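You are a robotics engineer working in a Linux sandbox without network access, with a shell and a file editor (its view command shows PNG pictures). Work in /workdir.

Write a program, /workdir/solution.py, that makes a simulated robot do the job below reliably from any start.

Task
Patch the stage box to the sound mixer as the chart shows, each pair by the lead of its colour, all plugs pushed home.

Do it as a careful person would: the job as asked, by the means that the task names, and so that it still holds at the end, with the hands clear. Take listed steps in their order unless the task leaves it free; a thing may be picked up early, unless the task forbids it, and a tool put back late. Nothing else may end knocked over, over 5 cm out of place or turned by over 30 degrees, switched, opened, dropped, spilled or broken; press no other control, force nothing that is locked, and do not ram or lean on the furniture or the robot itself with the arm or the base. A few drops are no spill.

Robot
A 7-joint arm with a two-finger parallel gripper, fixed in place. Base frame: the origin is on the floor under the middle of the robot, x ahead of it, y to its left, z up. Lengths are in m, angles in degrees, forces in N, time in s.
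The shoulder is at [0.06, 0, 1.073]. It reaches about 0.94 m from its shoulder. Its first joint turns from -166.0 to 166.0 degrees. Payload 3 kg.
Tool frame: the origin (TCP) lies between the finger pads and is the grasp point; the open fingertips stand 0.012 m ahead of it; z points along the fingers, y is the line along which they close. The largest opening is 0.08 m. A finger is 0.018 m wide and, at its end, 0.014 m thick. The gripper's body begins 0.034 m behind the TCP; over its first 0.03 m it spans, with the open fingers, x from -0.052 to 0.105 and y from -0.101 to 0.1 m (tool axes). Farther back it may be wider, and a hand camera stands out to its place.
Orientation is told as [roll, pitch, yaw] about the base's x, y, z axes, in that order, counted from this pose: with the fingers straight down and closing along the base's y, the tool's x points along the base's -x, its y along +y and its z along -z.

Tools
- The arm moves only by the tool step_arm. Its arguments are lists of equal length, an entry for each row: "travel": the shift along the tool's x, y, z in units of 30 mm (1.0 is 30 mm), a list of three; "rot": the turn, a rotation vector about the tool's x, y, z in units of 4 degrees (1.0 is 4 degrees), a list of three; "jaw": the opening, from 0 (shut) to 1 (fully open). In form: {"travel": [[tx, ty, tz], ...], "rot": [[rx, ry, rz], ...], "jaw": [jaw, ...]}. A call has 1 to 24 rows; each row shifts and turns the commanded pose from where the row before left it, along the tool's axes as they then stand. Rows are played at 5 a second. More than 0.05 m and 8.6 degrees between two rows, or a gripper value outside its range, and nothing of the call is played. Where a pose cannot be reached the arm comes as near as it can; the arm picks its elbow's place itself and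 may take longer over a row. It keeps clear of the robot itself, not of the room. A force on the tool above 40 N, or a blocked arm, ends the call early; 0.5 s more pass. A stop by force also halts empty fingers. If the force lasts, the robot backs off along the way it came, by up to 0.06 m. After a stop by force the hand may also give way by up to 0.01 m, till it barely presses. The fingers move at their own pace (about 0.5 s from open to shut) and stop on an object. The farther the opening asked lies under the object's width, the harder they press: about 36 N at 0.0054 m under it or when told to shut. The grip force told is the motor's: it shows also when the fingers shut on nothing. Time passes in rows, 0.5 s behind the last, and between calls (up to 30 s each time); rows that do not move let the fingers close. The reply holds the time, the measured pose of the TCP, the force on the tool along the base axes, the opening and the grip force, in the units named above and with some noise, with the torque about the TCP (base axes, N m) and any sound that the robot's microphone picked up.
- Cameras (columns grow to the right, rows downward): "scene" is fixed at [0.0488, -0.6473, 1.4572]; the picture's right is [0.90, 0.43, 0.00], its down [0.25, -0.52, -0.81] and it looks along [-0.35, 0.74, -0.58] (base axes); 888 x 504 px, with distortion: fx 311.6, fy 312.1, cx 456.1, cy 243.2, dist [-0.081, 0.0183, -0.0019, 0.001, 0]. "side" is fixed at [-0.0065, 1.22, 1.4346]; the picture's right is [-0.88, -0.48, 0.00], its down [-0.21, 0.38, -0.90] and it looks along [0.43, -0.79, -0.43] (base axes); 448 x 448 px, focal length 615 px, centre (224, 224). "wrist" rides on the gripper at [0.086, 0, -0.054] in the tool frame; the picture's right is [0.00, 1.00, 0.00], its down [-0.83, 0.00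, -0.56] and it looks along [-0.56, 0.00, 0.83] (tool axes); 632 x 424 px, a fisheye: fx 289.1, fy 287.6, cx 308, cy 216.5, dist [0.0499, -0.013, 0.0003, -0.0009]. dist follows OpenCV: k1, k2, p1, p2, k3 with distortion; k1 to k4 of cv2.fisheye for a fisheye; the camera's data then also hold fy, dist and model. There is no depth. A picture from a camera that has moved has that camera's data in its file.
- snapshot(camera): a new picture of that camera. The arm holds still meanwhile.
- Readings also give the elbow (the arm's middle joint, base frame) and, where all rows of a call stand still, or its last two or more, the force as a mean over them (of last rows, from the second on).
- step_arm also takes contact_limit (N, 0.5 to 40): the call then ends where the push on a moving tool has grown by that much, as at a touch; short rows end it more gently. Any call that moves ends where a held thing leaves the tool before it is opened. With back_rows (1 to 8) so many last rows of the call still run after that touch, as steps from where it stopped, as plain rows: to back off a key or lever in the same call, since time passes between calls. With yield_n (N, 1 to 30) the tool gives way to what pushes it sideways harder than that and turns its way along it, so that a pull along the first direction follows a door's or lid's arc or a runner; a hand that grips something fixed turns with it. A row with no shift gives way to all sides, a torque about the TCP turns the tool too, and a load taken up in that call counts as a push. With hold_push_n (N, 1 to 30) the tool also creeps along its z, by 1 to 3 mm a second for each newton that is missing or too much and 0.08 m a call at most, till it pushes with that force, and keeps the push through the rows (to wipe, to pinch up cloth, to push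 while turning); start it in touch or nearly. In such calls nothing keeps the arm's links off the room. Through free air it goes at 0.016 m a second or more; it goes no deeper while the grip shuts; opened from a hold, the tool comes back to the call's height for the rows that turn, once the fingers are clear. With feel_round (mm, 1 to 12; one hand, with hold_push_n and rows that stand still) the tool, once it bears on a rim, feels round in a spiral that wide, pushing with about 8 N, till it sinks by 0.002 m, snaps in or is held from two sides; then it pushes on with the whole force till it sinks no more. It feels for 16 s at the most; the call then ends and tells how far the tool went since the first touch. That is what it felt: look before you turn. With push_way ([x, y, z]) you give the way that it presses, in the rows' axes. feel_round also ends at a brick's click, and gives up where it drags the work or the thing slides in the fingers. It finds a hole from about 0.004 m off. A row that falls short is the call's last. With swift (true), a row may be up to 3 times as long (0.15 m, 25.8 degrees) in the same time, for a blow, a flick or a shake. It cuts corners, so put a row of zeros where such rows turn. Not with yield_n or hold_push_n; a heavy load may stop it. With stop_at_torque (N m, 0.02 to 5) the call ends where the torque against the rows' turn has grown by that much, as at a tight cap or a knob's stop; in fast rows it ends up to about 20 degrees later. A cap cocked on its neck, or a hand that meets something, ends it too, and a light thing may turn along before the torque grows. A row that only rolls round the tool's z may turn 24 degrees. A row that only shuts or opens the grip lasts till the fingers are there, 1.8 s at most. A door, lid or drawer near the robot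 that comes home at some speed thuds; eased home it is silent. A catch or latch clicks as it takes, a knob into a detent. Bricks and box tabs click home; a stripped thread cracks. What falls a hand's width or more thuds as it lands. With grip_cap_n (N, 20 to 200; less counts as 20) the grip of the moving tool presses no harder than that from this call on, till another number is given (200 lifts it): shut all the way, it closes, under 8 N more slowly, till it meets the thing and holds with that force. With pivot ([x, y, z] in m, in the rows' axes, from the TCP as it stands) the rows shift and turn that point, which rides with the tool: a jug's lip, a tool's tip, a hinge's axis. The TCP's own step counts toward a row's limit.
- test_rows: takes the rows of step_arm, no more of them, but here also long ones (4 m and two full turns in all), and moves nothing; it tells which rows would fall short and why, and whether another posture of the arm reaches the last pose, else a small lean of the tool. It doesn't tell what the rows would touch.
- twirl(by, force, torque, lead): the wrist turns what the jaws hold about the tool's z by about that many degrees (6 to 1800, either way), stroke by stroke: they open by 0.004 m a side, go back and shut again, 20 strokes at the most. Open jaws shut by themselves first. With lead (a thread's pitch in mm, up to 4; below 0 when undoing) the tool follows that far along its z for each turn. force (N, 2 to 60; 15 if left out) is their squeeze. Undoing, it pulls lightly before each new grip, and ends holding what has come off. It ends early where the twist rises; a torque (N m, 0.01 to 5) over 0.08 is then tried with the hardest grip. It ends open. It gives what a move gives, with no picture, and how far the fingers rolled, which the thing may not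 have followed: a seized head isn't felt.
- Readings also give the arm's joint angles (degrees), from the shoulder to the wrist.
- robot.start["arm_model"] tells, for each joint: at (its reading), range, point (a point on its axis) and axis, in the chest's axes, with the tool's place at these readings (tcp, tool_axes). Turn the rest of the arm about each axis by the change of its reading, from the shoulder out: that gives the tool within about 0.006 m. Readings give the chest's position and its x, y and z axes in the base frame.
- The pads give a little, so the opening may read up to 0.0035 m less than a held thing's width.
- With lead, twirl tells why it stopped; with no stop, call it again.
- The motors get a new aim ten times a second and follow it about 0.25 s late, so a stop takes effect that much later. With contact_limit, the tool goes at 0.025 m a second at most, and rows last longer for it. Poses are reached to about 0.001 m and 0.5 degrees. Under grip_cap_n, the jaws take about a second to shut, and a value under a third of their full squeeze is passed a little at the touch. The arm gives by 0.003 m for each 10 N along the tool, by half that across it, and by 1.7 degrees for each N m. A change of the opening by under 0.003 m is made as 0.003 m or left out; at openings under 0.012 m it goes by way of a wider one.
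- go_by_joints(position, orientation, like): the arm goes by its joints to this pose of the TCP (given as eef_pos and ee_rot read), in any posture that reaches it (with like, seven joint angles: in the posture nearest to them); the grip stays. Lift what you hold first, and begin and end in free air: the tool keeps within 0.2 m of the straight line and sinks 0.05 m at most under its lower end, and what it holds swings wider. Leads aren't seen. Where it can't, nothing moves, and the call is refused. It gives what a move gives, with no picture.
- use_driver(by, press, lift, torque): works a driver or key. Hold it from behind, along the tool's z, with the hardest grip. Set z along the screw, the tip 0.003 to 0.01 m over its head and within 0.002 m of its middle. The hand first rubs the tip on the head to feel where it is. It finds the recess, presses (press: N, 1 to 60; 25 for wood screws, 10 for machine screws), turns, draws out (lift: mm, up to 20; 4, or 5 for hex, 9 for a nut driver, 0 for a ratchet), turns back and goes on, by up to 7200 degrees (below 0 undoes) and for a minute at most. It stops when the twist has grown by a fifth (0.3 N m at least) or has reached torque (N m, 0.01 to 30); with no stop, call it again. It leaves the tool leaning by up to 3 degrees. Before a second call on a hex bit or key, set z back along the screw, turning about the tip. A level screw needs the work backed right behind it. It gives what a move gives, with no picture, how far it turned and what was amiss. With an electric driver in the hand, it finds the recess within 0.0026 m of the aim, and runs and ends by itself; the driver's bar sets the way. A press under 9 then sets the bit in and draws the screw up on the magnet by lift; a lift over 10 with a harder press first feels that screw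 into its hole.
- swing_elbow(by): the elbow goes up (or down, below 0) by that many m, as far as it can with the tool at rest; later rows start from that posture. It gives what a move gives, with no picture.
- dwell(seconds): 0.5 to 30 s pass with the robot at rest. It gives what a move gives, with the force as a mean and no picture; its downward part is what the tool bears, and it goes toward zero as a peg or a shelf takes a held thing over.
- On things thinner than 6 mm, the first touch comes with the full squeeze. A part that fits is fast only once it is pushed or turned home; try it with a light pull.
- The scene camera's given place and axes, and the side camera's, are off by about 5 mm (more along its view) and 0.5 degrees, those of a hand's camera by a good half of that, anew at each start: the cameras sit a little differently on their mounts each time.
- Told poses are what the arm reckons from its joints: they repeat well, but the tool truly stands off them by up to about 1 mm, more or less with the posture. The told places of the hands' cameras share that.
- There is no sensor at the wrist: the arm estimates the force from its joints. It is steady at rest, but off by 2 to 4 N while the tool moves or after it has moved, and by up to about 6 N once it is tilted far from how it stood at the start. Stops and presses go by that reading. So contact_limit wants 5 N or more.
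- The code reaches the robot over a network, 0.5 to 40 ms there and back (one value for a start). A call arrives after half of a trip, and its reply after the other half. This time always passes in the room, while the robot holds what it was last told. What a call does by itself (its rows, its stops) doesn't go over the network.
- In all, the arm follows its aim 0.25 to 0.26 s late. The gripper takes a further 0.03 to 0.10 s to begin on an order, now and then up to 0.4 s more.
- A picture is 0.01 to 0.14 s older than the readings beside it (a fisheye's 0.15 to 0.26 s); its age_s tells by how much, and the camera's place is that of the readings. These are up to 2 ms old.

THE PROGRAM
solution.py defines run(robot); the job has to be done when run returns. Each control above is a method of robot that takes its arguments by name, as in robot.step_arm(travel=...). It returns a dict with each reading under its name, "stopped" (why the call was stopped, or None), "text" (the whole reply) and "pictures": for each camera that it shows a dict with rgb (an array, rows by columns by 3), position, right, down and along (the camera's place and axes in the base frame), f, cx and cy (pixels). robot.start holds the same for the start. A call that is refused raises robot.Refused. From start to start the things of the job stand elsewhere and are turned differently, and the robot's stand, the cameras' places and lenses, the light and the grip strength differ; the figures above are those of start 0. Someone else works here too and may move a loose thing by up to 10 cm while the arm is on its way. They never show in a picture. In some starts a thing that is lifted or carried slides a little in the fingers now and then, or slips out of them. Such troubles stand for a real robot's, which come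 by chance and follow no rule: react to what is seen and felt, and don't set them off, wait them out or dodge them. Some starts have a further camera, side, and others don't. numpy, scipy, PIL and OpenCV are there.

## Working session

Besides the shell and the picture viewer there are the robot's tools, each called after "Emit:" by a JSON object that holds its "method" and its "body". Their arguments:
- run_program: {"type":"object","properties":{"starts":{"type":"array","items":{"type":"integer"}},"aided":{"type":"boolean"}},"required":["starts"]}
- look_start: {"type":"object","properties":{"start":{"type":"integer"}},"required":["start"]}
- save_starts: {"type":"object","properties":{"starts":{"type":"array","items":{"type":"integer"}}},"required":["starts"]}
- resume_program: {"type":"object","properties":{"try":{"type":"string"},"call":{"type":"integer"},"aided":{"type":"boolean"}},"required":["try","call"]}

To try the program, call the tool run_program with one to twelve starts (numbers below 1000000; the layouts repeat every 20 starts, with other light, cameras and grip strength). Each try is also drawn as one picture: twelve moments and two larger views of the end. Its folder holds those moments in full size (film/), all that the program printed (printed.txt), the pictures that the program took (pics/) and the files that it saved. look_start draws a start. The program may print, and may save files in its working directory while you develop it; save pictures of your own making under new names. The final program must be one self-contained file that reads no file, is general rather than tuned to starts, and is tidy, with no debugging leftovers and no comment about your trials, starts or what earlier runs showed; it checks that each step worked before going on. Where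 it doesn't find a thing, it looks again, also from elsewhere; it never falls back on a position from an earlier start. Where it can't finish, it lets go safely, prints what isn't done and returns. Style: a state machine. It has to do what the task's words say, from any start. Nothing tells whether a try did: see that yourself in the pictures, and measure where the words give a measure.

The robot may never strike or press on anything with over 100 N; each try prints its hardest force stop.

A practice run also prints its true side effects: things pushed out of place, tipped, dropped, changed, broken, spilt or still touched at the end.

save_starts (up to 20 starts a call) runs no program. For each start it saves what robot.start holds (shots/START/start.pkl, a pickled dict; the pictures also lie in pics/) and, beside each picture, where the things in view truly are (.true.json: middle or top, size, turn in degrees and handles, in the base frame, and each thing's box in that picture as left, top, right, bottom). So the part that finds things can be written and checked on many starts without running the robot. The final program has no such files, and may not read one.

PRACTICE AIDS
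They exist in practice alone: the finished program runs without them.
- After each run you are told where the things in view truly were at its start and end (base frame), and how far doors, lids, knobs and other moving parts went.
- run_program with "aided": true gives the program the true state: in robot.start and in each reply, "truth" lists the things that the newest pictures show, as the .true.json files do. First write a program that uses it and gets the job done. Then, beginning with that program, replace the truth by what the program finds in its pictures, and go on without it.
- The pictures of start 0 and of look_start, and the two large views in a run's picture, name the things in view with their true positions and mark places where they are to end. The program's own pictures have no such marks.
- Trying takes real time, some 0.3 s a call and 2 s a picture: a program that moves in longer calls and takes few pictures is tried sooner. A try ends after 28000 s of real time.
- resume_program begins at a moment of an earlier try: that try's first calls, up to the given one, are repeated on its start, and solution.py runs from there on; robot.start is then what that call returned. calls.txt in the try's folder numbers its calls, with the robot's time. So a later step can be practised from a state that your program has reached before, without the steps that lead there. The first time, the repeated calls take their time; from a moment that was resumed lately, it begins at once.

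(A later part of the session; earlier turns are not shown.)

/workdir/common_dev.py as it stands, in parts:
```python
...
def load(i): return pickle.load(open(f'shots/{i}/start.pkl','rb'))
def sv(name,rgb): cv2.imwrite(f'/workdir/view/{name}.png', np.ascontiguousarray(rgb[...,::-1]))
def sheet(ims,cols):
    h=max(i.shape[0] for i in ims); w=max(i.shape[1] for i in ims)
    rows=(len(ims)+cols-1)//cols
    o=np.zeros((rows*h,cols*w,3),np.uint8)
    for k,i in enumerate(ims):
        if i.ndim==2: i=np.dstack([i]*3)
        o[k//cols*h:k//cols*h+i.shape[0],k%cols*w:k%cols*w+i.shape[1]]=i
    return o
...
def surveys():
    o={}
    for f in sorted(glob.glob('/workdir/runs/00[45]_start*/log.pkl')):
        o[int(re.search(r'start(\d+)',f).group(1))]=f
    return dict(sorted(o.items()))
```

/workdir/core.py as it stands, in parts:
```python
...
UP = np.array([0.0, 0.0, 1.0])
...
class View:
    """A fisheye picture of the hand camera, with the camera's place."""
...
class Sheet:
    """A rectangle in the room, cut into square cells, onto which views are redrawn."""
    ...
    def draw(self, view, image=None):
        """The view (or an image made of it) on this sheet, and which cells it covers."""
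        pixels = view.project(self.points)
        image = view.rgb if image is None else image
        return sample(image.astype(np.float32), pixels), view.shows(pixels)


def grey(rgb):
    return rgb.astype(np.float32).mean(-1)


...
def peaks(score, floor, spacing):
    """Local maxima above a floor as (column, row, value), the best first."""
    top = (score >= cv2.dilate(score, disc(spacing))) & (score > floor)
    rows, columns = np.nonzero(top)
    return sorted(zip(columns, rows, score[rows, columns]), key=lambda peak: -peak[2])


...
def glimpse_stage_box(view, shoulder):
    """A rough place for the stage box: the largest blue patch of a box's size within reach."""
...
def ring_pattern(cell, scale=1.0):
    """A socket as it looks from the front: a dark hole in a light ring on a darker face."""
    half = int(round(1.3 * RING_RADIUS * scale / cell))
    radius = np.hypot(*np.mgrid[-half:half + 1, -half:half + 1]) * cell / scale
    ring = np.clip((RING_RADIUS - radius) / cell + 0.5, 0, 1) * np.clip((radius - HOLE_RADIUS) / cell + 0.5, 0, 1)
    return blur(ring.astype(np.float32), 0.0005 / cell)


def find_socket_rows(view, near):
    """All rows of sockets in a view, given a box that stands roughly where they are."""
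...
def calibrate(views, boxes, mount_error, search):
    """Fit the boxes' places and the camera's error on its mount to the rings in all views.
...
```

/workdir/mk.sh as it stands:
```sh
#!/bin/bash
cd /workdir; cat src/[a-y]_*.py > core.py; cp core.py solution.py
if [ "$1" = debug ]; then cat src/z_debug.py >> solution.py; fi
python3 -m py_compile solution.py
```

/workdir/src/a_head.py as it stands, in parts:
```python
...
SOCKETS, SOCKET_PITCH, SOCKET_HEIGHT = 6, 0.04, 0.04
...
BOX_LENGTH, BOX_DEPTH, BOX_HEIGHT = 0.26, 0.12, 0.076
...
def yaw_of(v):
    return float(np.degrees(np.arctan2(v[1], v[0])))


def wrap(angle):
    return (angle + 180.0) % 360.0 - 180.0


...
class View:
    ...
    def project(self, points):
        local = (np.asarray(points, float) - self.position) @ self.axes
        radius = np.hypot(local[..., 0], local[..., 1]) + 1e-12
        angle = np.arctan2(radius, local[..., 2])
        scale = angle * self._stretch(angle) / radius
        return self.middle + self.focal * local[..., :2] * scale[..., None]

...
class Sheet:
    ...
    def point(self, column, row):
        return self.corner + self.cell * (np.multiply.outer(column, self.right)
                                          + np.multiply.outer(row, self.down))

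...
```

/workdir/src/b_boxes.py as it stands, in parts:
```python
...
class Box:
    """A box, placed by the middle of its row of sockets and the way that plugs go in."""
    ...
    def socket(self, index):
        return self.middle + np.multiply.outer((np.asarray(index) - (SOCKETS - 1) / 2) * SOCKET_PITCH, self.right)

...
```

```bash
cd /workdir && cat src/a_head.py src/b_boxes.py && cat t4.py common_dev.py base_dev.py
```

```text
"""Patch the stage box to the sound mixer as the chart shows.

The hand camera finds the two rows of sockets and reads the chart against the
labels on the boxes.  Then one plug after the other is picked up, measured in
the fingers and pushed home.  A plug that the hand cannot take from the side is
first pinched by the ends of its barrel and laid down where there is room.

Lengths are in metres and angles in degrees.
"""
import itertools
from dataclasses import dataclass, field

import cv2
import numpy as np
from scipy.optimize import least_squares, linear_sum_assignment
from scipy.spatial.transform import Rotation

UP = np.array([0.0, 0.0, 1.0])

# A plug, measured along its axis from the middle of its barrel.
BARREL_HALF, BARREL_RADIUS = 0.0155, 0.007
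PIN_END, PIN_RADIUS = 0.0455, 0.0032
BOOT_END, BOOT_RADII = -0.025, (0.0042, 0.003)
CORD_RADIUS, CORD_LENGTH = 0.0025, 0.51
HUES = {"red": 357.0, "orange": 26.0, "yellow": 51.0, "green": 134.0, "blue": 217.0}
COLOURS = (*HUES, "white")

# A box and its row of sockets.
SOCKETS, SOCKET_PITCH, SOCKET_HEIGHT = 6, 0.04, 0.04
RING_RADIUS, HOLE_RADIUS = 0.0086, 0.004
BOX_LENGTH, BOX_DEPTH, BOX_HEIGHT = 0.26, 0.12, 0.076
USUAL_TABLE_HEIGHT = 0.75

# The hand.
FINGERTIP, FINGER_HALF_WIDTH, FINGER_THICKNESS = 0.012, 0.009, 0.014
FULL_OPENING = 0.08


# --------------------------------------------------------------------------
# Geometry
# --------------------------------------------------------------------------

def unit(v):
    v = np.asarray(v, float)
    return v / (np.linalg.norm(v, axis=-1, keepdims=True) + 1e-12)


def heading(yaw):
    """The level unit vector at this yaw."""
    return np.array([np.cos(np.radians(yaw)), np.sin(np.radians(yaw)), 0.0])


def yaw_of(v):
    return float(np.degrees(np.arctan2(v[1], v[0])))


def wrap(angle):
    return (angle + 180.0) % 360.0 - 180.0


def flat_distance(a, b):
    return float(np.linalg.norm((np.asarray(a) - b)[:2]))


def tool_axes(yaw, lean=0.0, roll=0.0):
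    """Tool axes with the camera facing `yaw` and the fingers leaning that way by `lean`."""
    turn = Rotation.from_euler("xyz", [roll, -lean, yaw], degrees=True)
    return turn.as_matrix() @ np.diag([-1.0, 1.0, -1.0])


def grid(*axes):
    """All combinations of the given values, one in each row."""
    return np.stack(np.meshgrid(*axes, indexing="ij"), -1).reshape(-1, len(axes))


# --------------------------------------------------------------------------
# Pictures
# --------------------------------------------------------------------------

class View:
    """A fisheye picture of the hand camera, with the camera's place."""

    def __init__(self, picture, mount_error=np.zeros(6)):
        self.rgb = np.ascontiguousarray(picture["rgb"])
        self.focal = np.array([picture["f"], picture["fy"]], float)
        self.middle = np.array([picture["cx"], picture["cy"]], float)
        self.dist = np.asarray(picture["dist"], float)
        self.told_position = np.asarray(picture["position"], float)
        told_axes = np.column_stack([picture["right"], picture["down"], picture["along"]])
        self.told_axes = Rotation.from_matrix(told_axes).as_matrix()
        self.correct(mount_error)

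    def correct(self, mount_error):
        """Allow for the camera's shift and turn on its mount, given in its own axes."""
        self.position = self.told_position + self.told_axes @ mount_error[:3]
        self.axes = self.told_axes @ Rotation.from_rotvec(mount_error[3:]).as_matrix()

    def _stretch(self, angle):
        square, k = angle * angle, self.dist
        return 1 + square * (k[0] + square * (k[1] + square * (k[2] + square * k[3])))

    def project(self, points):
        local = (np.asarray(points, float) - self.position) @ self.axes
        radius = np.hypot(local[..., 0], local[..., 1]) + 1e-12
        angle = np.arctan2(radius, local[..., 2])
        scale = angle * self._stretch(angle) / radius
        return self.middle + self.focal * local[..., :2] * scale[..., None]

    def rays(self, pixels):
        plane = (np.asarray(pixels, float) - self.middle) / self.focal
        radius = np.linalg.norm(plane, axis=-1, keepdims=True) + 1e-12
        angle = radius
        for _ in range(8):
            angle = radius / self._stretch(angle)
        return np.concatenate([plane / radius * np.sin(angle), np.cos(angle)], -1) @ self.axes.T

    def hit(self, pixels, point, normal):
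        """Where the rays of these pixels meet a plane."""
        rays = self.rays(pixels)
        length = ((point - self.position) @ normal) / (rays @ normal)
        return self.position + rays * length[..., None]

    def shows(self, pixels):
        """Which pixels lie within the picture and the lens's circle."""
        height, width = self.rgb.shape[:2]
        inside = ((pixels > 2) & (pixels < [width - 3, height - 3])).all(-1)
        return inside & (np.linalg.norm(pixels - self.middle, axis=-1) < 0.475 * width)


def sample(image, pixels):
    """An image's values at any array of pixel places."""
    count = pixels[..., 0].size
    flat = np.zeros((-(-count // 1024) * 1024, 2), np.float32)
    flat[:count] = pixels.reshape(-1, 2)
    values = cv2.remap(image, flat.reshape(-1, 1024, 2), None, cv2.INTER_LINEAR,
                       borderMode=cv2.BORDER_REPLICATE)
    return values.reshape(len(flat), -1)[:count].reshape(pixels.shape[:-1] + image.shape[2:])


class Sheet:
    """A rectangle in the room, cut into square cells, onto which views are redrawn."""

    def __init__(self, centre, right, down, width, height, cell):
        self.right, self.down, self.cell = right, down, cell
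        columns, rows = int(round(width / cell)) + 1, int(round(height / cell)) + 1
        self.corner = centre - (right * (columns - 1) + down * (rows - 1)) * cell / 2
        self.points = self.point(*np.meshgrid(np.arange(columns), np.arange(rows)))

    def point(self, column, row):
        return self.corner + self.cell * (np.multiply.outer(column, self.right)
                                          + np.multiply.outer(row, self.down))

    def cells(self, points):
        offset = (np.asarray(points) - self.corner) / self.cell
        return np.stack([offset @ self.right, offset @ self.down], -1)

    def draw(self, view, image=None):
        """The view (or an image made of it) on this sheet, and which cells it covers."""
        pixels = view.project(self.points)
        image = view.rgb if image is None else image
        return sample(image.astype(np.float32), pixels), view.shows(pixels)


def grey(rgb):
    return rgb.astype(np.float32).mean(-1)


def blur(image, sigma):
    return cv2.GaussianBlur(image, (0, 0), sigma)


def disc(radius):
    size = 2 * int(round(radius)) + 1
    return cv2.getStructuringElement(cv2.MORPH_ELLIPSE, (size, size))


def peaks(score, floor, spacing):
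    """Local maxima above a floor as (column, row, value), the best first."""
    top = (score >= cv2.dilate(score, disc(spacing))) & (score > floor)
    rows, columns = np.nonzero(top)
    return sorted(zip(columns, rows, score[rows, columns]), key=lambda peak: -peak[2])


def summit(score):
    """The highest point of a score map, to a fraction of a cell, and its value."""
    row, column = np.unravel_index(np.argmax(score), score.shape)
    place = np.array([column, row], float)
    if 0 < row < score.shape[0] - 1 and 0 < column < score.shape[1] - 1:
        for k, (a, b, c) in enumerate((score[row, column - 1:column + 2], score[row - 1:row + 2, column])):
            place[k] += 0.5 * (a - c) / min(a - 2 * b + c, -1e-9)
    return place, float(score[row, column])


def colour_shares(rgb, white):
    """For each hue of the leads, how surely (0 to 1) each pixel has it."""
    balanced = np.clip(rgb.astype(np.float32) / 255 * (white.mean() / white), 0, 1).astype(np.float32)
    hue, saturation, value = np.moveaxis(cv2.cvtColor(balanced, cv2.COLOR_RGB2HSV), -1, 0)
    vivid = np.clip((saturation - 0.22) / 0.2, 0, 1) * np.clip((saturation * value - 0.04) / 0.04, 0, 1)
    bounds = {"red": (335, 372), "orange": (12, 41), "yellow": (41, 75), "green": (95, 170), "blue": (198, 232)}
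    shares = {}
    for colour, (low, high) in bounds.items():
        inside = (high - low) / 2 - np.abs(wrap(hue - (low + high) / 2))
        shares[colour] = (vivid * np.clip(0.5 + inside / 6, 0, 1)).astype(np.float32)
    return shares


def white_of(rgb):
    """The colour that grey things have in this picture."""
    pixels = rgb[::4, ::4].reshape(-1, 3).astype(np.float32)
    high, low = pixels.max(1), pixels.min(1)
    pale = pixels[(high < 250) & (low > 0.7 * high) & (high > np.percentile(high, 35))]
    return np.median(pale, 0) if len(pale) > 100 else np.ones(3, np.float32)


# --------------------------------------------------------------------------
# The boxes
# --------------------------------------------------------------------------

@dataclass
class Box:
    """A box, placed by the middle of its row of sockets and the way that plugs go in."""
    middle: np.ndarray
    yaw: float

    @property
    def inward(self):
        return heading(self.yaw)

    @property
    def right(self):
        return heading(self.yaw - 90)

    def socket(self, index):
        return self.middle + np.multiply.outer((np.asarray(index) - (SOCKETS - 1) / 2) * SOCKET_PITCH, self.right)

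    def local(self, points):
        """Points as (to the right, in front of the face, above the table)."""
        offset = np.asarray(points) - self.middle
        return np.stack([offset @ self.right, -offset @ self.inward, offset[..., 2] + SOCKET_HEIGHT], -1)

    def distance(self, points):
        """How far points are from the box."""
        middle = np.array([0, -BOX_DEPTH / 2, 0])
        half = np.array([BOX_LENGTH / 2, BOX_DEPTH / 2, BOX_HEIGHT])
        return np.linalg.norm(np.maximum(np.abs(self.local(points) - middle) - half, 0), axis=-1)


def glimpse_stage_box(view, shoulder):
    """A rough place for the stage box: the largest blue patch of a box's size within reach."""
    blue = colour_shares(blur(view.rgb, 1.0), white_of(view.rgb))["blue"]
    centre = np.array([shoulder[0], shoulder[1], USUAL_TABLE_HEIGHT + BOX_HEIGHT / 2])
    sheet = Sheet(centre, heading(-90), heading(180), 2.1, 2.1, 0.005)
    share, covered = sheet.draw(view, blue)
    mask = ((share > 0.5) & covered).astype(np.uint8)
    mask = cv2.morphologyEx(cv2.morphologyEx(mask, cv2.MORPH_OPEN, disc(2)), cv2.MORPH_CLOSE, disc(5))
    outlines = cv2.findContours(mask, cv2.RETR_EXTERNAL, cv2.CHAIN_APPROX_SIMPLE)[0]
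    for outline in sorted(outlines, key=cv2.contourArea, reverse=True):
        corners = sheet.point(*cv2.boxPoints(cv2.minAreaRect(outline)).T)
        short, long = sorted((corners[1] - corners[0], corners[2] - corners[1]), key=np.linalg.norm)
        if 0.17 < np.linalg.norm(long) < 0.42 and 0.07 < np.linalg.norm(short) < 0.26:
            inward = unit(np.cross(UP, long))
            inward *= np.sign(inward @ (corners.mean(0) - centre))
            return Box(corners.mean(0) - inward * np.linalg.norm(short) * 0.4, yaw_of(inward))
    return None


def ring_pattern(cell, scale=1.0):
    """A socket as it looks from the front: a dark hole in a light ring on a darker face."""
    half = int(round(1.3 * RING_RADIUS * scale / cell))
    radius = np.hypot(*np.mgrid[-half:half + 1, -half:half + 1]) * cell / scale
    ring = np.clip((RING_RADIUS - radius) / cell + 0.5, 0, 1) * np.clip((radius - HOLE_RADIUS) / cell + 0.5, 0, 1)
    return blur(ring.astype(np.float32), 0.0005 / cell)


def find_socket_rows(view, near):
    """All rows of sockets in a view, given a box that stands roughly where they are."""
    sheet = Sheet(near.middle, near.right, -UP, 1.0, 0.24, 0.001)
    image, covered = sheet.draw(view, grey(view.rgb))
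    score = np.zeros(image.shape, np.float32)
    for scale in (0.7, 0.83, 1.0, 1.2, 1.45):
        pattern = ring_pattern(sheet.cell, scale)
        half = len(pattern) // 2
        inner = score[half:-half, half:-half]
        np.maximum(inner, cv2.matchTemplate(image, pattern, cv2.TM_CCOEFF_NORMED), out=inner)
    found = peaks(score * covered, 0.55, 8)[:40]
    pixels = np.array([view.project(sheet.point(column, row)) for column, row, _ in found])
    rows = []
    for first, last in itertools.permutations(pixels, 2):
        rays = view.rays([first, last])
        if rays[:, 2].max() > -0.1:
            continue
        ends = rays / -rays[:, 2:]
        ends = view.position + ends * (SOCKETS - 1) * SOCKET_PITCH / np.linalg.norm(ends[1] - ends[0])
        box = Box(ends.mean(0), yaw_of(ends[1] - ends[0]) + 90)
        expected = view.project(box.socket(np.arange(SOCKETS)))
        miss = np.linalg.norm(expected[:, None] - pixels, axis=-1).min(1)
        if abs(wrap(box.yaw - near.yaw)) < 45 and miss.max() < 2.0 and abs(box.middle[2] - near.middle[2]) < 0.15:
            rows.append(box)
    return rows


def locate_ring(view, box, centre, search=0.005, hidden=None):
    """The pixel of a socket's middle, if its ring shows near `centre`.

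    `hidden` tells which pixels of the view something else covers.
    """
    cell = 0.0004
    pattern = ring_pattern(cell)
    size = (len(pattern) - 1) * cell + 2 * search
    sheet = Sheet(centre, box.right, -UP, size, size, cell)
    image, covered = sheet.draw(view, grey(view.rgb))
    if hidden is not None:
        covered &= sheet.draw(view, hidden)[0] < 0.5
    weight = covered.astype(np.float32)
    ones = np.ones_like(pattern)

    def total(picture, kernel):
        return cv2.matchTemplate(picture * weight, kernel, cv2.TM_CCORR).astype(float)

    image = (image - image.mean()) / 255
    count = total(weight, ones) + 1e-6
    sum_image, sum_pattern = total(image, ones), total(weight, pattern)
    spread = (total(image ** 2, ones) - sum_image ** 2 / count) * (total(weight, pattern ** 2) - sum_pattern ** 2 / count)
    score = (total(image, pattern) - sum_image * sum_pattern / count) / np.sqrt(np.maximum(spread, 1e-3))
    place, value = summit(score * (count > 0.35 * pattern.size))
    if value < 0.75 or place.min() < 1 or place.max() > len(score) - 2:
        return None
    return view.project(sheet.point(*(place + len(pattern) // 2)))


def faces_camera(view, box, centre):
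    """Whether a socket is seen from near enough and squarely enough to be measured."""
    sight = centre - view.position
    return np.linalg.norm(sight) < 0.36 and unit(sight) @ box.inward > 0.5


def calibrate(views, boxes, mount_error, search):
    """Fit the boxes' places and the camera's error on its mount to the rings in all views.

    Returns the boxes, the mount error and the typical miss in pixels.
    """
    sightings = []
    for view in views:
        view.correct(mount_error)
        for b, box in enumerate(boxes):
            for index in range(SOCKETS):
                if faces_camera(view, box, box.socket(index)):
                    pixel = locate_ring(view, box, box.socket(index), search)
                    if pixel is not None:
                        sightings.append((view, b, index, pixel))

    def unpack(x):
        return [Box(np.array([*x[7 + 3 * b:9 + 3 * b], x[6]]), x[9 + 3 * b]) for b in range(len(boxes))]

    def misses(x):
        fitted = unpack(x)
        for view in views:
            view.correct(x[:6])
        miss = [view.project(fitted[b].socket(index)) - pixel for view, b, index, pixel in sightings]
        return np.concatenate([*miss, x[:3] / 0.003, x[3:6] / np.radians(0.3)])

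    start = np.concatenate([mount_error, [boxes[0].middle[2]], *([*box.middle[:2], box.yaw] for box in boxes)])
    fit = least_squares(misses, start, loss="soft_l1", f_scale=0.5, x_scale="jac")
    miss = misses(fit.x)[:-6]
    enough = all(sum(s[1] == b for s in sightings) >= 2 * SOCKETS for b in range(len(boxes)))
    return unpack(fit.x), fit.x[:6], float(np.median(np.abs(miss))) if enough else np.inf


from common_dev import *
from core import *
import time
np.set_printoptions(precision=4,suppress=True,linewidth=200)
for k,f in surveys().items():
    L=pickle.load(open(f,'rb'))
    V={i:View(s['pictures']['wrist']) for i,s in enumerate(L) if 'wrist' in s['pictures']}
    t=time.time()
    g=glimpse_stage_box(V[2],np.array([.06,0,1.073])); g0=glimpse_stage_box(V[0],np.array([.06,0,1.073]))
    r4=find_socket_rows(V[4],g); r5=find_socket_rows(V[5],g)
    print(k,g.middle,round(g.yaw),None if g0 is None else (g0.middle,round(g0.yaw)),[(b.middle,round(b.yaw,1)) for b in r4+r5])
    rows=sorted(r4+r5,key=lambda b:b.middle@g.right)
    if len(rows)<2: continue
    boxes=[rows[0],rows[-1]]; e=np.zeros(6)
    for s in (.009,.004):
        boxes,e,m=calibrate(list(V.values()),boxes,e,s)
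    print('   ',[(b.middle,round(b.yaw,1)) for b in boxes],e[:3]*1000,np.degrees(e[3:]),round(m,2),round(time.time()-t,1))
import pickle, numpy as np, cv2, json
def load(i): return pickle.load(open(f'shots/{i}/start.pkl','rb'))
def sv(name,rgb): cv2.imwrite(f'/workdir/view/{name}.png', np.ascontiguousarray(rgb[...,::-1]))
def sheet(ims,cols):
    h=max(i.shape[0] for i in ims); w=max(i.shape[1] for i in ims)
    rows=(len(ims)+cols-1)//cols
    o=np.zeros((rows*h,cols*w,3),np.uint8)
    for k,i in enumerate(ims):
        if i.ndim==2: i=np.dstack([i]*3)
        o[k//cols*h:k//cols*h+i.shape[0],k%cols*w:k%cols*w+i.shape[1]]=i
    return o
import glob,os,re
def surveys():
    o={}
    for f in sorted(glob.glob('/workdir/runs/00[45]_start*/log.pkl')):
        o[int(re.search(r'start(\d+)',f).group(1))]=f
    return dict(sorted(o.items()))
import numpy as np, cv2, pickle, time
from scipy.spatial.transform import Rotation as Rot
R0=np.diag([-1.,1.,-1.])
def pose_of(r):
    return np.array(r['eef_pos'],float), Rot.from_euler('xyz',r['ee_rot'],degrees=True).as_matrix()@R0
def ori(yaw,pitch=0,roll=0):
    return Rot.from_euler('xyz',[roll,pitch,yaw],degrees=True).as_matrix()@R0
class Arm:
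    def __init__(s,robot):
        s.robot=robot; s.last=robot.start; s.p,s.R=pose_of(s.last); s.jaw=min(1,s.last['opening']/0.08); s.log=[]
    def move(s,p,R=None,jaw=None,step=0.04,turn=7,hold=0,show=True,**kw):
        R=s.R if R is None else R
        if jaw is not None: s.jaw=jaw
        p=np.array(p,float)
        rv=Rot.from_matrix(s.R.T@R).as_rotvec()
        n=max(1,int(np.ceil(max(np.linalg.norm(p-s.p)/step,np.degrees(np.linalg.norm(rv))/turn))))
        d=(p-s.p)/n; tr=[];ro=[]
        for i in range(n):
            Ri=s.R@Rot.from_rotvec(rv*i/n).as_matrix()
            tr.append((Ri.T@d/0.03).tolist()); ro.append((np.degrees(rv/n)/4).tolist())
        tr+=[[0,0,0]]*hold; ro+=[[0,0,0]]*hold
        for i in range(0,len(tr),24):
            t=time.time()
            s.last=s.robot.step_arm(travel=tr[i:i+24],rot=ro[i:i+24],jaw=[s.jaw]*len(tr[i:i+24]),**kw)
            if s.last['stopped']: break
        s.p,s.R=p,R
        pm,Rm=pose_of(s.last)
        if show: print('move t',s.last['t'],'err mm',np.round((pm-p)*1000,1),'deg',np.round(np.degrees(Rot.from_matrix(Rm@R.T).as_rotvec()),2),'F',s.last['wrist_force'],'op',s.last['opening'],s.last['grip_force'],s.last['stopped'],list(s.last['pictures']))
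        if s.last['stopped']: s.p,s.R=pm,Rm
        return s.last
    def snap(s,cam='wrist'):
        r=s.robot.snapshot(camera=cam); r["last"]=s.last; s.log.append(r); return r
    def save(s): pickle.dump(s.log,open('log.pkl','wb'))
```

```bash
cd /workdir && cat > t5.py <<'E'
from common_dev import *
import sys
S=surveys()
k=int(sys.argv[1])
L=pickle.load(open(S[k],'rb'))
sv('a',sheet([L[i]['pictures']['wrist']['rgb'] for i in (2,3,4,5,6,7)],2))
for i in range(2,9): print(i,L[i]['last']['eef_pos'],L[i]['last']['ee_rot'])
E
python3 t5.py 3
```

```text
2 [0.4482, 0.4614, 1.0602] [-0.1, 0.0, 45.0]
3 [0.462, 0.4757, 0.9399] [0.2, -34.9, 45.1]
4 [0.3552, 0.5819, 0.8598] [0.0, -14.7, 45.0]
5 [0.5676, 0.3691, 0.8595] [0.0, -14.7, 45.0]
6 [0.3201, 0.645, 0.9397] [0.1, 10.1, 45.1]
7 [0.4762, 0.4896, 0.94] [0.2, 10.0, 45.0]
8 [0.6311, 0.3347, 0.9402] [0.1, 10.0, 45.0]
```

View /workdir/view/a.png

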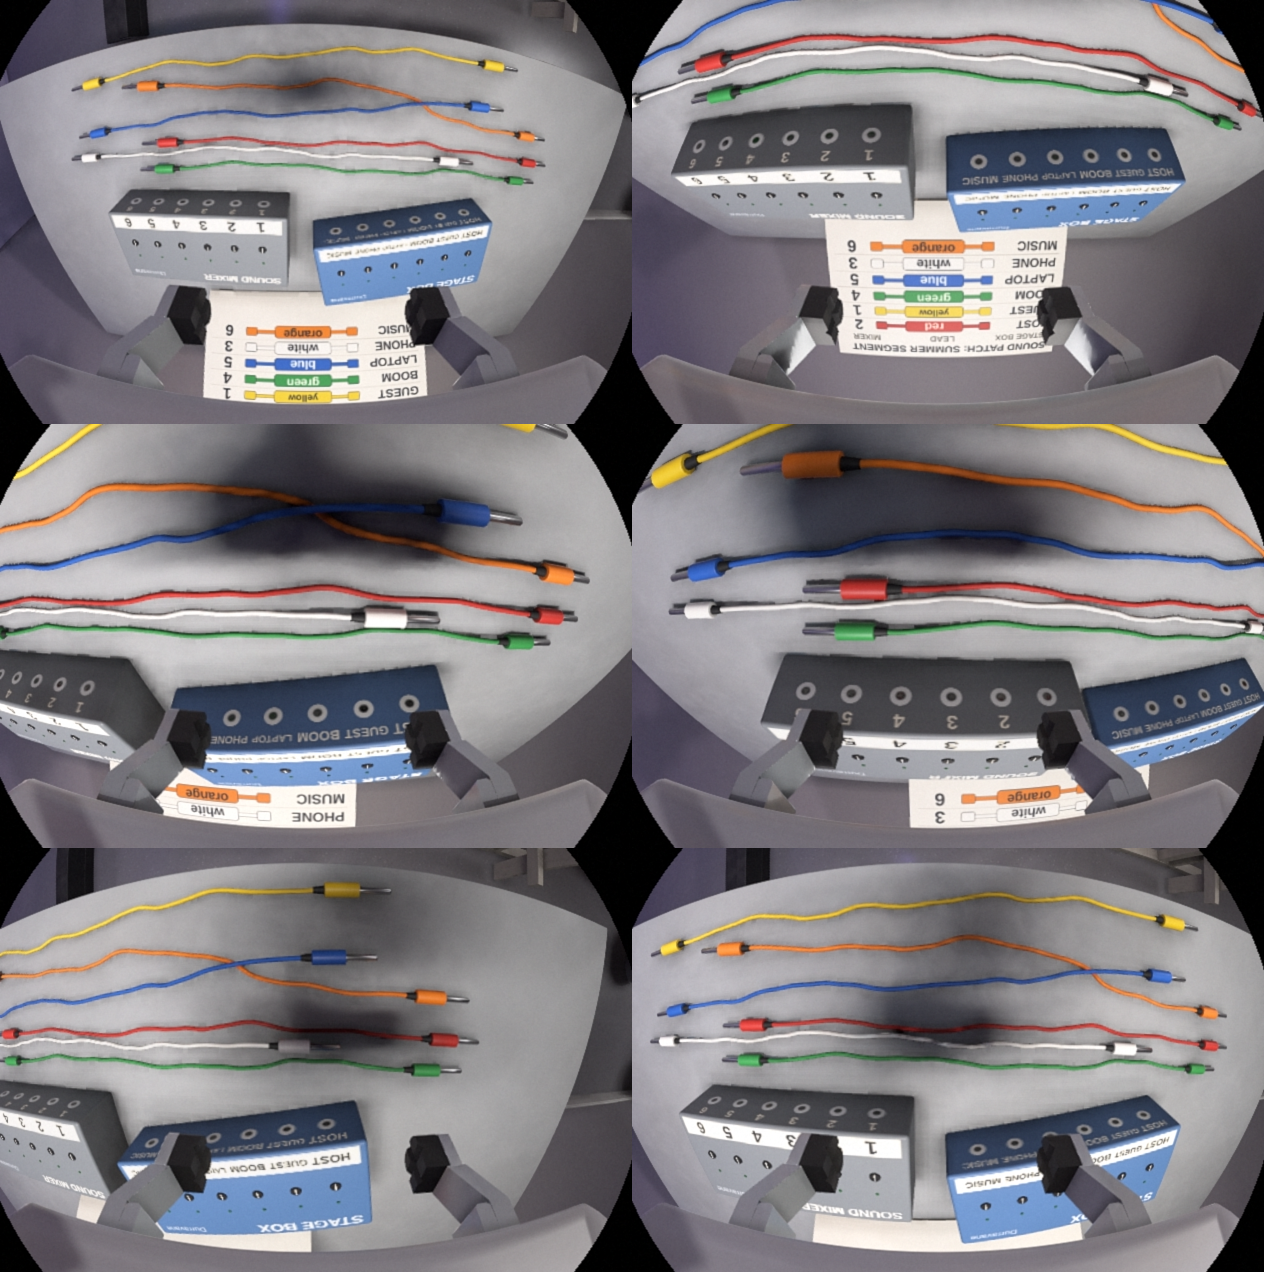

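```bash
cd /workdir && cat > t4.py <<'E'
from common_dev import *
from core import *
import time
np.set_printoptions(precision=4,suppress=True,linewidth=200)
CAL={}
for k,f in surveys().items():
    L=pickle.load(open(f,'rb'))
    V={i:View(s['pictures']['wrist']) for i,s in enumerate(L) if 'wrist' in s['pictures']}
    t=time.time()
    g=glimpse_stage_box(V[2],np.array([.06,0,1.073]))
    rows=sorted(find_socket_rows(V[3],g),key=lambda b:b.middle@g.right)
    if len(rows)<2: print(k,'rows',len(rows)); continue
    boxes=[rows[0],rows[-1]]; e=np.zeros(6)
    for s in (.009,.004):
        boxes,e,m=calibrate(list(V.values()),boxes,e,s)
    CAL[k]=(boxes,e)
    print(k,len(rows),[(b.middle,round(b.yaw,1)) for b in boxes],np.round(e[:3]*1000,1),np.round(np.degrees(e[3:]),2),round(m,2),round(time.time()-t,1))
pickle.dump(CAL,open('cal.pkl','wb'))
E
python3 t4.py
```

```text
0 rows 1
1 2 [(array([0.3016, 0.5949, 0.7803]), np.float64(44.7)), (array([0.5274, 0.3873, 0.7803]), np.float64(37.9))] [-0.1 -1.7  2.6] [-0.01 -0.01 -0.08] 0.18 1.2
2 2 [(array([0.3983, 0.6199, 0.7822]), np.float64(46.6)), (array([0.6236, 0.4192, 0.7822]), np.float64(44.9))] [-0.2 -0.6 -1.1] [-0.39  0.12 -0.09] 0.24 1.2
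3 rows 1
4 2 [(array([0.3616, 0.662 , 0.78  ]), np.float64(40.6)), (array([0.569 , 0.4356, 0.78  ]), np.float64(43.4))] [0.  1.8 4.4] [-0.16  0.08  0.19] 0.23 1.0
5 2 [(array([0.3956, 0.622 , 0.7801]), np.float64(45.4)), (array([0.6259, 0.4353, 0.7801]), np.float64(39.0))] [-0.  -1.9  3.1] [-0.01 -0.03  0.15] 0.17 1.0
6 2 [(array([0.3972, 0.5597, 0.7806]), np.float64(41.8)), (array([0.6263, 0.3572, 0.7806]), np.float64(42.6))] [-0.  -1.6  5.7] [-0.57  0.27 -0.09] 0.35 1.3
7 2 [(array([0.4093, 0.6557, 0.7807]), np.float64(40.4)), (array([0.6189, 0.4251, 0.7807]), np.float64(38.7))] [-0.1  1.9 -0.5] [-0.67  0.04  0.24] 0.24 1.0
8 2 [(array([0.3586, 0.6853, 0.7803]), np.float64(46.1)), (array([0.5799, 0.4717, 0.7803]), np.float64(51.0))] [0.  1.8 4. ] [-0.17  0.03  0.19] 0.16 1.1
9 rows 1
10 rows 1
13 rows 1
14 rows 1
15 2 [(array([0.372 , 0.6535, 0.7816]), np.float64(47.1)), (array([0.6031, 0.4444, 0.7816]), np.float64(36.4))] [-0.   1.3 -4.2] [-0.21 -0.13  0.46] 0.18 1.0
17 2 [(array([0.4272, 0.687 , 0.7804]), np.float64(37.6)), (array([0.6512, 0.473 , 0.7804]), np.float64(39.3))] [-0.1  0.2 -2.3] [-1.26 -0.22 -0.01] 0.38 1.1
18 rows 1
19 rows 1
```

```bash
cd /workdir && cat > t6.py <<'E'
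from common_dev import *
from core import *
S=surveys(); ims=[]
for k in (0,3,9,10,13,14):
    L=pickle.load(open(S[k],'rb'))
    V={i:View(s['pictures']['wrist']) for i,s in enumerate(L) if 'wrist' in s['pictures']}
    near=glimpse_stage_box(V[2],np.array([.06,0,1.073])); view=V[3]
    sheet_ = Sheet(near.middle, near.right, -UP, 1.0, 0.24, 0.001)
    image, covered = sheet_.draw(view, grey(view.rgb))
    score = np.zeros(image.shape, np.float32)
    for scale in (0.7, 0.83, 1.0, 1.2, 1.45):
        pattern = ring_pattern(sheet_.cell, scale)
        half = len(pattern) // 2
        inner = score[half:-half, half:-half]
        np.maximum(inner, cv2.matchTemplate(image, pattern, cv2.TM_CCOEFF_NORMED), out=inner)
    found = peaks(score * covered, 0.55, 8)
    im=np.clip(sheet_.draw(view)[0],0,255).astype(np.uint8)
    for n,(c,r,v) in enumerate(found):
        cv2.circle(im,(int(c),int(r)),2,(255,0,0) if n<40 else (0,255,0),-1)
    print(k,len(found),[round(float(f[2]),2) for f in found[:16]])
    ims.append(im)
sv('a',sheet(ims,1))
E
python3 t6.py
```

```text
0 33 [0.93, 0.91, 0.91, 0.91, 0.9, 0.9, 0.84, 0.75, 0.71, 0.7, 0.69, 0.68, 0.67, 0.67, 0.66, 0.65]
3 39 [0.96, 0.95, 0.94, 0.94, 0.94, 0.93, 0.7, 0.69, 0.68, 0.67, 0.67, 0.66, 0.64, 0.63, 0.63, 0.62]
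9 38 [0.91, 0.91, 0.89, 0.89, 0.88, 0.88, 0.88, 0.88, 0.88, 0.88, 0.84, 0.7, 0.65, 0.64, 0.64, 0.63]
10 37 [0.93, 0.92, 0.92, 0.92, 0.92, 0.92, 0.91, 0.9, 0.89, 0.89, 0.88, 0.72, 0.69, 0.66, 0.66, 0.66]
13 39 [0.9, 0.89, 0.89, 0.89, 0.89, 0.88, 0.88, 0.87, 0.86, 0.83, 0.69, 0.68, 0.66, 0.66, 0.65, 0.64]
14 39 [0.92, 0.91, 0.9, 0.9, 0.9, 0.89, 0.89, 0.89, 0.88, 0.88, 0.87, 0.68, 0.68, 0.67, 0.67, 0.67]
```

View /workdir/view/a.png

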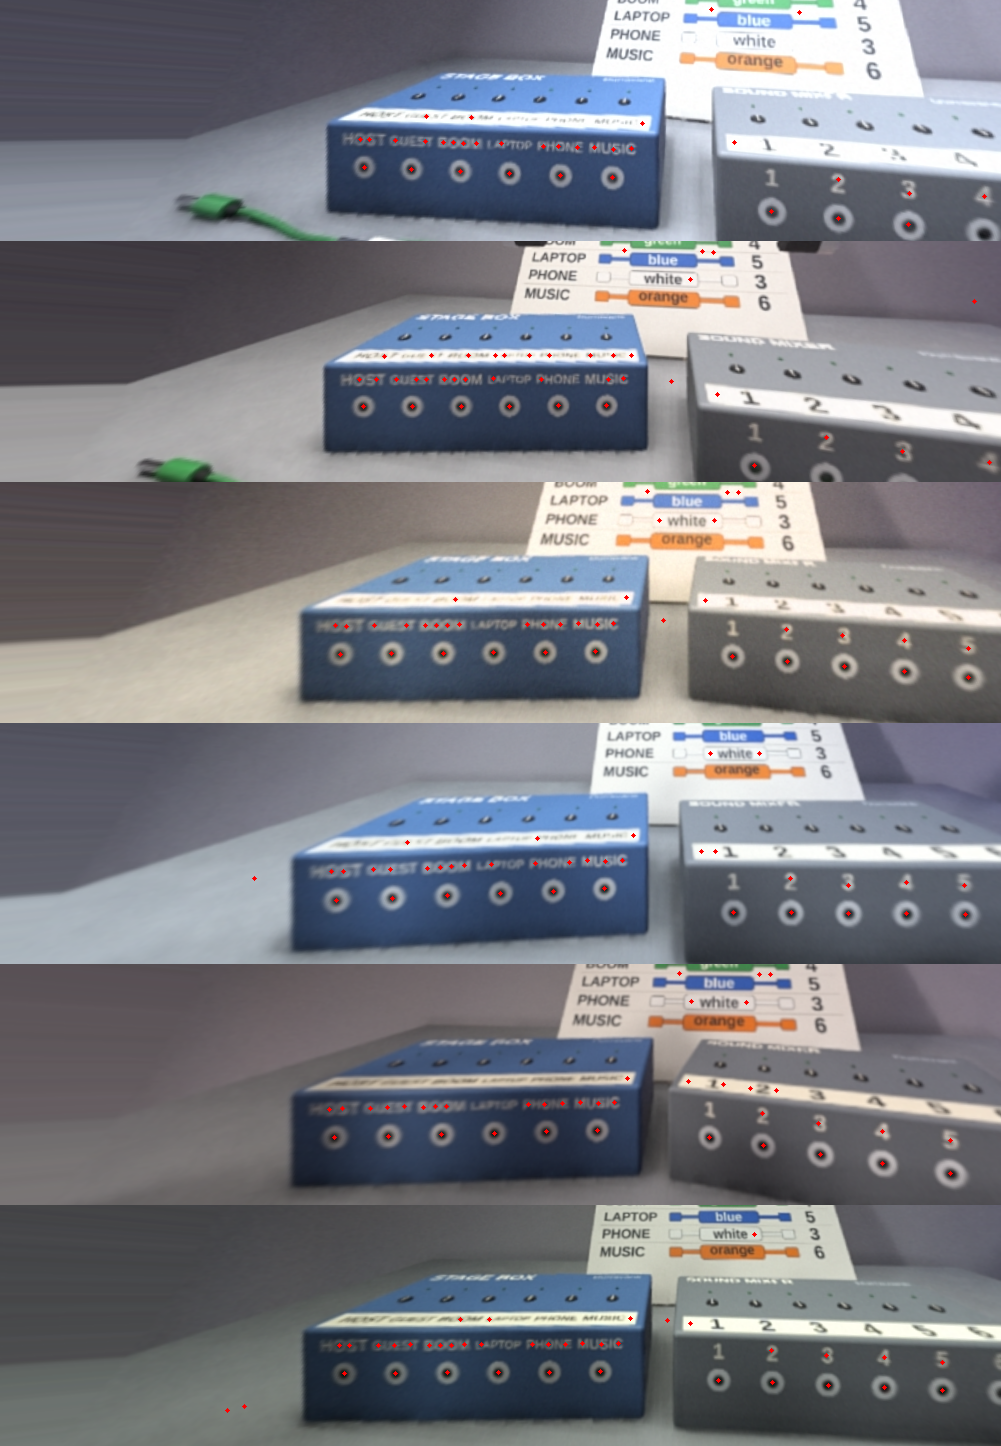

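```bash
cd /workdir && python3 - <<'E'
import re
s=open('src/b_boxes.py').read()
old=s[s.index('def find_socket_rows'):s.index('def locate_ring')]
new='''def find_socket_row(view, near):
    """The row of sockets in a view, given a box that stands roughly where it is."""
    sheet = Sheet(near.middle, near.right, -UP, 0.7, 0.3, 0.001)
    image, covered = sheet.draw(view, grey(view.rgb))
    score = np.zeros(image.shape, np.float32)
    for scale in (0.7, 0.83, 1.0, 1.2, 1.45):
        pattern = ring_pattern(sheet.cell, scale)
        half = len(pattern) // 2
        inner = score[half:-half, half:-half]
        np.maximum(inner, cv2.matchTemplate(image, pattern, cv2.TM_CCOEFF_NORMED), out=inner)
    found = peaks(score * covered, 0.68, 8)[:24]
    pixels = np.array([view.project(sheet.point(column, row)) for column, row, _ in found])
    rows = []
    for first, last in itertools.permutations(pixels, 2):
        rays = view.rays([first, last])
        if rays[:, 2].max() > -0.1:
            continue
        ends = rays / -rays[:, 2:]
        ends = view.position + ends * (SOCKETS - 1) * SOCKET_PITCH / np.linalg.norm(ends[1] - ends[0])
        box = Box(ends.mean(0), yaw_of(ends[1] - ends[0]) + 90)
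        expected = view.project(box.socket(np.arange(SOCKETS)))
        miss = np.linalg.norm(expected[:, None] - pixels, axis=-1).min(1)
        if miss.max() < 2.0 and abs(wrap(box.yaw - near.yaw)) < 45 and np.linalg.norm(box.middle - near.middle) < 0.16:
            rows.append((miss.max(), box))
    return min(rows, key=lambda row: row[0])[1] if rows else None


def find_boxes(views, glimpse):
    """The stage box and the mixer beside it, or None."""
    def first_row(guesses):
        rows = (find_socket_row(view, guess) for guess in guesses for view in views)
        return next((row for row in rows if row is not None), None)

    stage = first_row([glimpse])
    if stage is None:
        return None
    mixer = first_row([Box(stage.middle + side * 1.2 * BOX_LENGTH * stage.right, stage.yaw) for side in (1, -1)])
    return None if mixer is None else [stage, mixer]


'''
s=s.replace(old,new)
open('src/b_boxes.py','w').write(s)
t=open('t4.py').read()
t=t.replace("""    rows=sorted(find_socket_rows(V[3],g),key=lambda b:b.middle@g.right)
    if len(rows)<2: print(k,'rows',len(rows)); continue
    boxes=[rows[0],rows[-1]]; e""","""    boxes=find_boxes([V[3]],g)
    if boxes is None: print(k,'none'); continue
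    e""").replace("k,len(rows),[(b.middle,round(b.yaw,1))","k,[(b.middle,float(round(b.yaw,1)))")
open('t4.py','w').write(t)
E
./mk.sh && python3 t4.py; python3 - <<'E'
import json
d=json.load(open('/workdir/shots/3/pics/000_scene.true.json')) if __import__('os').path.exists('/workdir/shots/3/pics/000_scene.true.json') else None
import glob
print(glob.glob('/workdir/shots/3/*/*'))
for t in (d if isinstance(d,list) else d.get('things',d)): print(str(t)[:200])
E
```

```text
0 [(array([0.6486, 0.3341, 0.7831]), 5.6), (array([0.6438, 0.0216, 0.7831]), 1.0)] [-0.2 -1.6  2.3] [-0.98 -0.05  0.02] 0.4 1.2
1 [(array([0.3016, 0.5949, 0.7803]), 44.7), (array([0.5274, 0.3873, 0.7803]), 37.9)] [-0.1 -1.7  2.6] [-0.01 -0.01 -0.08] 0.18 1.1
2 [(array([0.3982, 0.6199, 0.7822]), 46.6), (array([0.6236, 0.4192, 0.7822]), 44.9)] [-0.2 -0.6 -1.1] [-0.39  0.12 -0.09] 0.25 1.2
3 none
4 none
5 [(array([0.3956, 0.622 , 0.7801]), 45.4), (array([0.6259, 0.4353, 0.7801]), 39.0)] [-0.  -1.9  3.1] [-0.01 -0.03  0.15] 0.17 1.2
6 [(array([0.3972, 0.5597, 0.7806]), 41.8), (array([0.6263, 0.3572, 0.7806]), 42.6)] [-0.  -1.6  5.7] [-0.57  0.27 -0.09] 0.34 1.2
7 none
8 [(array([0.3586, 0.6853, 0.7803]), 46.1), (array([0.5799, 0.4717, 0.7803]), 51.0)] [0.  1.8 4. ] [-0.17  0.03  0.19] 0.16 1.2
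9 [(array([0.3868, 0.6755, 0.78  ]), 48.8), (array([0.6031, 0.4577, 0.78  ]), 40.2)] [ 0.  -1.9  1.1] [-0.4   0.23  0.11] 0.26 1.2
10 [(array([0.4051, 0.7071, 0.7798]), 50.5), (array([0.6069, 0.4881, 0.7798]), 45.9)] [-0.  -1.7  6.5] [-0.34  0.23  0.18] 0.22 1.3
13 [(array([0.3413, 0.7156, 0.7813]), 51.4), (array([0.5394, 0.5063, 0.7813]), 35.5)] [-0.  -1.   1.2] [-0.43 -0.02 -0.04] 0.27 1.1
14 [(array([0.3251, 0.5843, 0.7815]), 48.4), (array([0.5316, 0.3785, 0.7815]), 44.6)] [-0.  -1.3 -1. ] [ 0.01 -0.12  0.07] 0.21 1.3
15 [(array([0.372 , 0.6535, 0.7816]), 47.1), (array([0.6031, 0.4444, 0.7816]), 36.4)] [-0.   1.3 -4.2] [-0.21 -0.13  0.46] 0.18 1.2
17 [(array([0.4272, 0.687 , 0.7804]), 37.6), (array([0.6512, 0.473 , 0.7804]), 39.3)] [-0.1  0.2 -2.3] [-1.26 -0.22 -0.01] 0.38 1.2
18 [(array([0.4231, 0.6797, 0.7807]), 49.7), (array([0.6427, 0.4621, 0.7807]), 48.4)] [-0.1 -2.4  0.2] [-0.23 -0.11 -0.15] 0.14 1.2
19 none
['/workdir/shots/3/pics/000_wrist.true.json', '/workdir/shots/3/pics/000_scene.png', '/workdir/shots/3/pics/000_side.true.json', '/workdir/shots/3/pics/000_wrist.json', '/workdir/shots/3/pics/000_scene.json', '/workdir/shots/3/pics/000_scene.true.json', '/workdir/shots/3/pics/000_wrist.png', '/workdir/shots/3/pics/000_side.json', '/workdir/shots/3/pics/000_side.png']
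{'name': 'red lead', 'centre': [0.422, 0.549, 0.743], 'corners': [[0.599, 0.363, 0.747], [0.599, 0.363, 0.747], [0.246, 0.737, 0.747], [0.246, 0.737, 0.747]], 'top_z': 0.747, 'box': [407, 130, 529, 19
{'name': 'red plug', 'centre': [0.224, 0.761, 0.747], 'size': [0.014, 0.014, 0.07], 'yaw': -137.0, 'tilt': 90, 'foot_top_z': [0.739, 0.755], 'box': [394, 123, 408, 131]}
{'name': 'red plug', 'centre': [0.621, 0.339, 0.747], 'size': [0.014, 0.014, 0.07], 'yaw': 44.0, 'tilt': 90, 'foot_top_z': [0.739, 0.755], 'box': [529, 194, 550, 207]}
{'name': 'yellow lead', 'centre': [0.416, 0.385, 0.743], 'corners': [[0.604, 0.21, 0.747], [0.604, 0.21, 0.747], [0.228, 0.561, 0.747], [0.228, 0.561, 0.747]], 'top_z': 0.747, 'box': [396, 158, 540, 2
{'name': 'yellow plug', 'centre': [0.204, 0.583, 0.747], 'size': [0.014, 0.014, 0.07], 'yaw': -135.0, 'tilt': 90, 'foot_top_z': [0.74, 0.754], 'box': [382, 150, 398, 159]}
{'name': 'yellow plug', 'centre': [0.628, 0.188, 0.747], 'size': [0.014, 0.014, 0.07], 'yaw': 51.0, 'tilt': 90, 'foot_top_z': [0.74, 0.754], 'box': [539, 230, 564, 246]}
{'name': 'green lead', 'centre': [0.459, 0.566, 0.743], 'corners': [[0.638, 0.382, 0.747], [0.638, 0.382, 0.747], [0.281, 0.752, 0.747], [0.281, 0.752, 0.747]], 'top_z': 0.747, 'box': [418, 127, 543, 
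{'name': 'green plug', 'centre': [0.258, 0.775, 0.747], 'size': [0.014, 0.014, 0.07], 'yaw': -137.0, 'tilt': 90, 'foot_top_z': [0.739, 0.755], 'box': [405, 121, 418, 129]}
{'name': 'green plug', 'centre': [0.661, 0.358, 0.747], 'size': [0.014, 0.014, 0.07], 'yaw': 45.0, 'tilt': 90, 'foot_top_z': [0.739, 0.755], 'box': [542, 190, 565, 202]}
{'name': 'blue lead', 'centre': [0.475, 0.431, 0.744], 'corners': [[0.664, 0.258, 0.747], [0.664, 0.258, 0.747], [0.279, 0.597, 0.748], [0.279, 0.597, 0.748]], 'top_z': 0.748, 'box': [414, 150, 560, 2
{'name': 'blue plug', 'centre': [0.255, 0.62, 0.747], 'size': [0.014, 0.014, 0.07], 'yaw': 44.0, 'tilt': 89, 'foot_top_z': [0.737, 0.757], 'box': [399, 143, 414, 152]}
{'name': 'blue plug', 'centre': [0.689, 0.236, 0.747], 'size': [0.014, 0.014, 0.07], 'yaw': -132.0, 'tilt': 90, 'foot_top_z': [0.737, 0.756], 'box': [560, 219, 586, 232]}
{'name': 'white lead', 'centre': [0.539, 0.449, 0.743], 'corners': [[0.717, 0.264, 0.747], [0.361, 0.635, 0.747], [0.361, 0.635, 0.747], [0.717, 0.264, 0.747]], 'top_z': 0.747, 'box': [442, 145, 581, 
{'name': 'white plug', 'centre': [0.339, 0.659, 0.747], 'size': [0.014, 0.014, 0.07], 'yaw': 53.0, 'tilt': 90, 'foot_top_z': [0.74, 0.754], 'box': [427, 137, 443, 146]}
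{'name': 'white plug', 'centre': [0.74, 0.24, 0.747], 'size': [0.014, 0.014, 0.07], 'yaw': 56.0, 'tilt': 90, 'foot_top_z': [0.74, 0.754], 'box': [580, 217, 605, 231]}
{'name': 'orange lead', 'centre': [0.387, 0.49, 0.743], 'corners': [[0.551, 0.294, 0.747], [0.231, 0.691, 0.747], [0.231, 0.691, 0.747], [0.551, 0.294, 0.747]], 'top_z': 0.747, 'box': [401, 137, 513, 
```

```bash
cd /workdir && cat > t6.py <<'E'
from common_dev import *
from core import *
S=surveys(); ims=[]
for k in (3,4,7,19):
    L=pickle.load(open(S[k],'rb'))
    V={i:View(s['pictures']['wrist']) for i,s in enumerate(L) if 'wrist' in s['pictures']}
    near=glimpse_stage_box(V[2],np.array([.06,0,1.073])); view=V[3]
    st=find_socket_row(view,near); print(k,near,st)
    if st is not None: near=Box(st.middle+1.2*BOX_LENGTH*st.right,st.yaw)
    sheet_ = Sheet(near.middle, near.right, -UP, 0.7, 0.3, 0.001)
    image, covered = sheet_.draw(view, grey(view.rgb))
    score = np.zeros(image.shape, np.float32)
    for scale in (0.7, 0.83, 1.0, 1.2, 1.45):
        pattern = ring_pattern(sheet_.cell, scale)
        half = len(pattern) // 2
        inner = score[half:-half, half:-half]
        np.maximum(inner, cv2.matchTemplate(image, pattern, cv2.TM_CCOEFF_NORMED), out=inner)
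    found = peaks(score * covered, 0.68, 8)
    im=np.clip(sheet_.draw(view)[0],0,255).astype(np.uint8)
    for n,(c,r,v) in enumerate(found):
        cv2.circle(im,(int(c),int(r)),2,(255,0,0) if n<24 else (0,255,0),-1)
    print(k,len(found),[round(float(f[2]),2) for f in found[:16]])
    ims.append(im)
sv('a',sheet(ims,2))
E
python3 t6.py
```

```text
3 Box(middle=array([0.48609835, 0.71729009, 0.788     ]), yaw=54.16234391838481) Box(middle=array([0.45921167, 0.66976933, 0.77701375]), yaw=54.545136967146114)
3 9 [0.96, 0.96, 0.95, 0.95, 0.9, 0.89, 0.82, 0.71, 0.69]
4 Box(middle=array([0.36501281, 0.68614332, 0.788     ]), yaw=28.61046676049353) None
4 12 [0.87, 0.85, 0.85, 0.85, 0.83, 0.82, 0.82, 0.8, 0.78, 0.74, 0.71, 0.68]
7 Box(middle=array([0.42271782, 0.68300455, 0.788     ]), yaw=25.64100734124704) None
7 9 [0.91, 0.9, 0.87, 0.87, 0.86, 0.84, 0.84, 0.78, 0.78]
19 Box(middle=array([0.40446466, 0.7247656 , 0.788     ]), yaw=54.86582187182082) Box(middle=array([0.37481297, 0.67857117, 0.77652054]), yaw=51.96690477653954)
19 11 [0.96, 0.95, 0.94, 0.94, 0.9, 0.87, 0.85, 0.83, 0.77, 0.76, 0.72]
```

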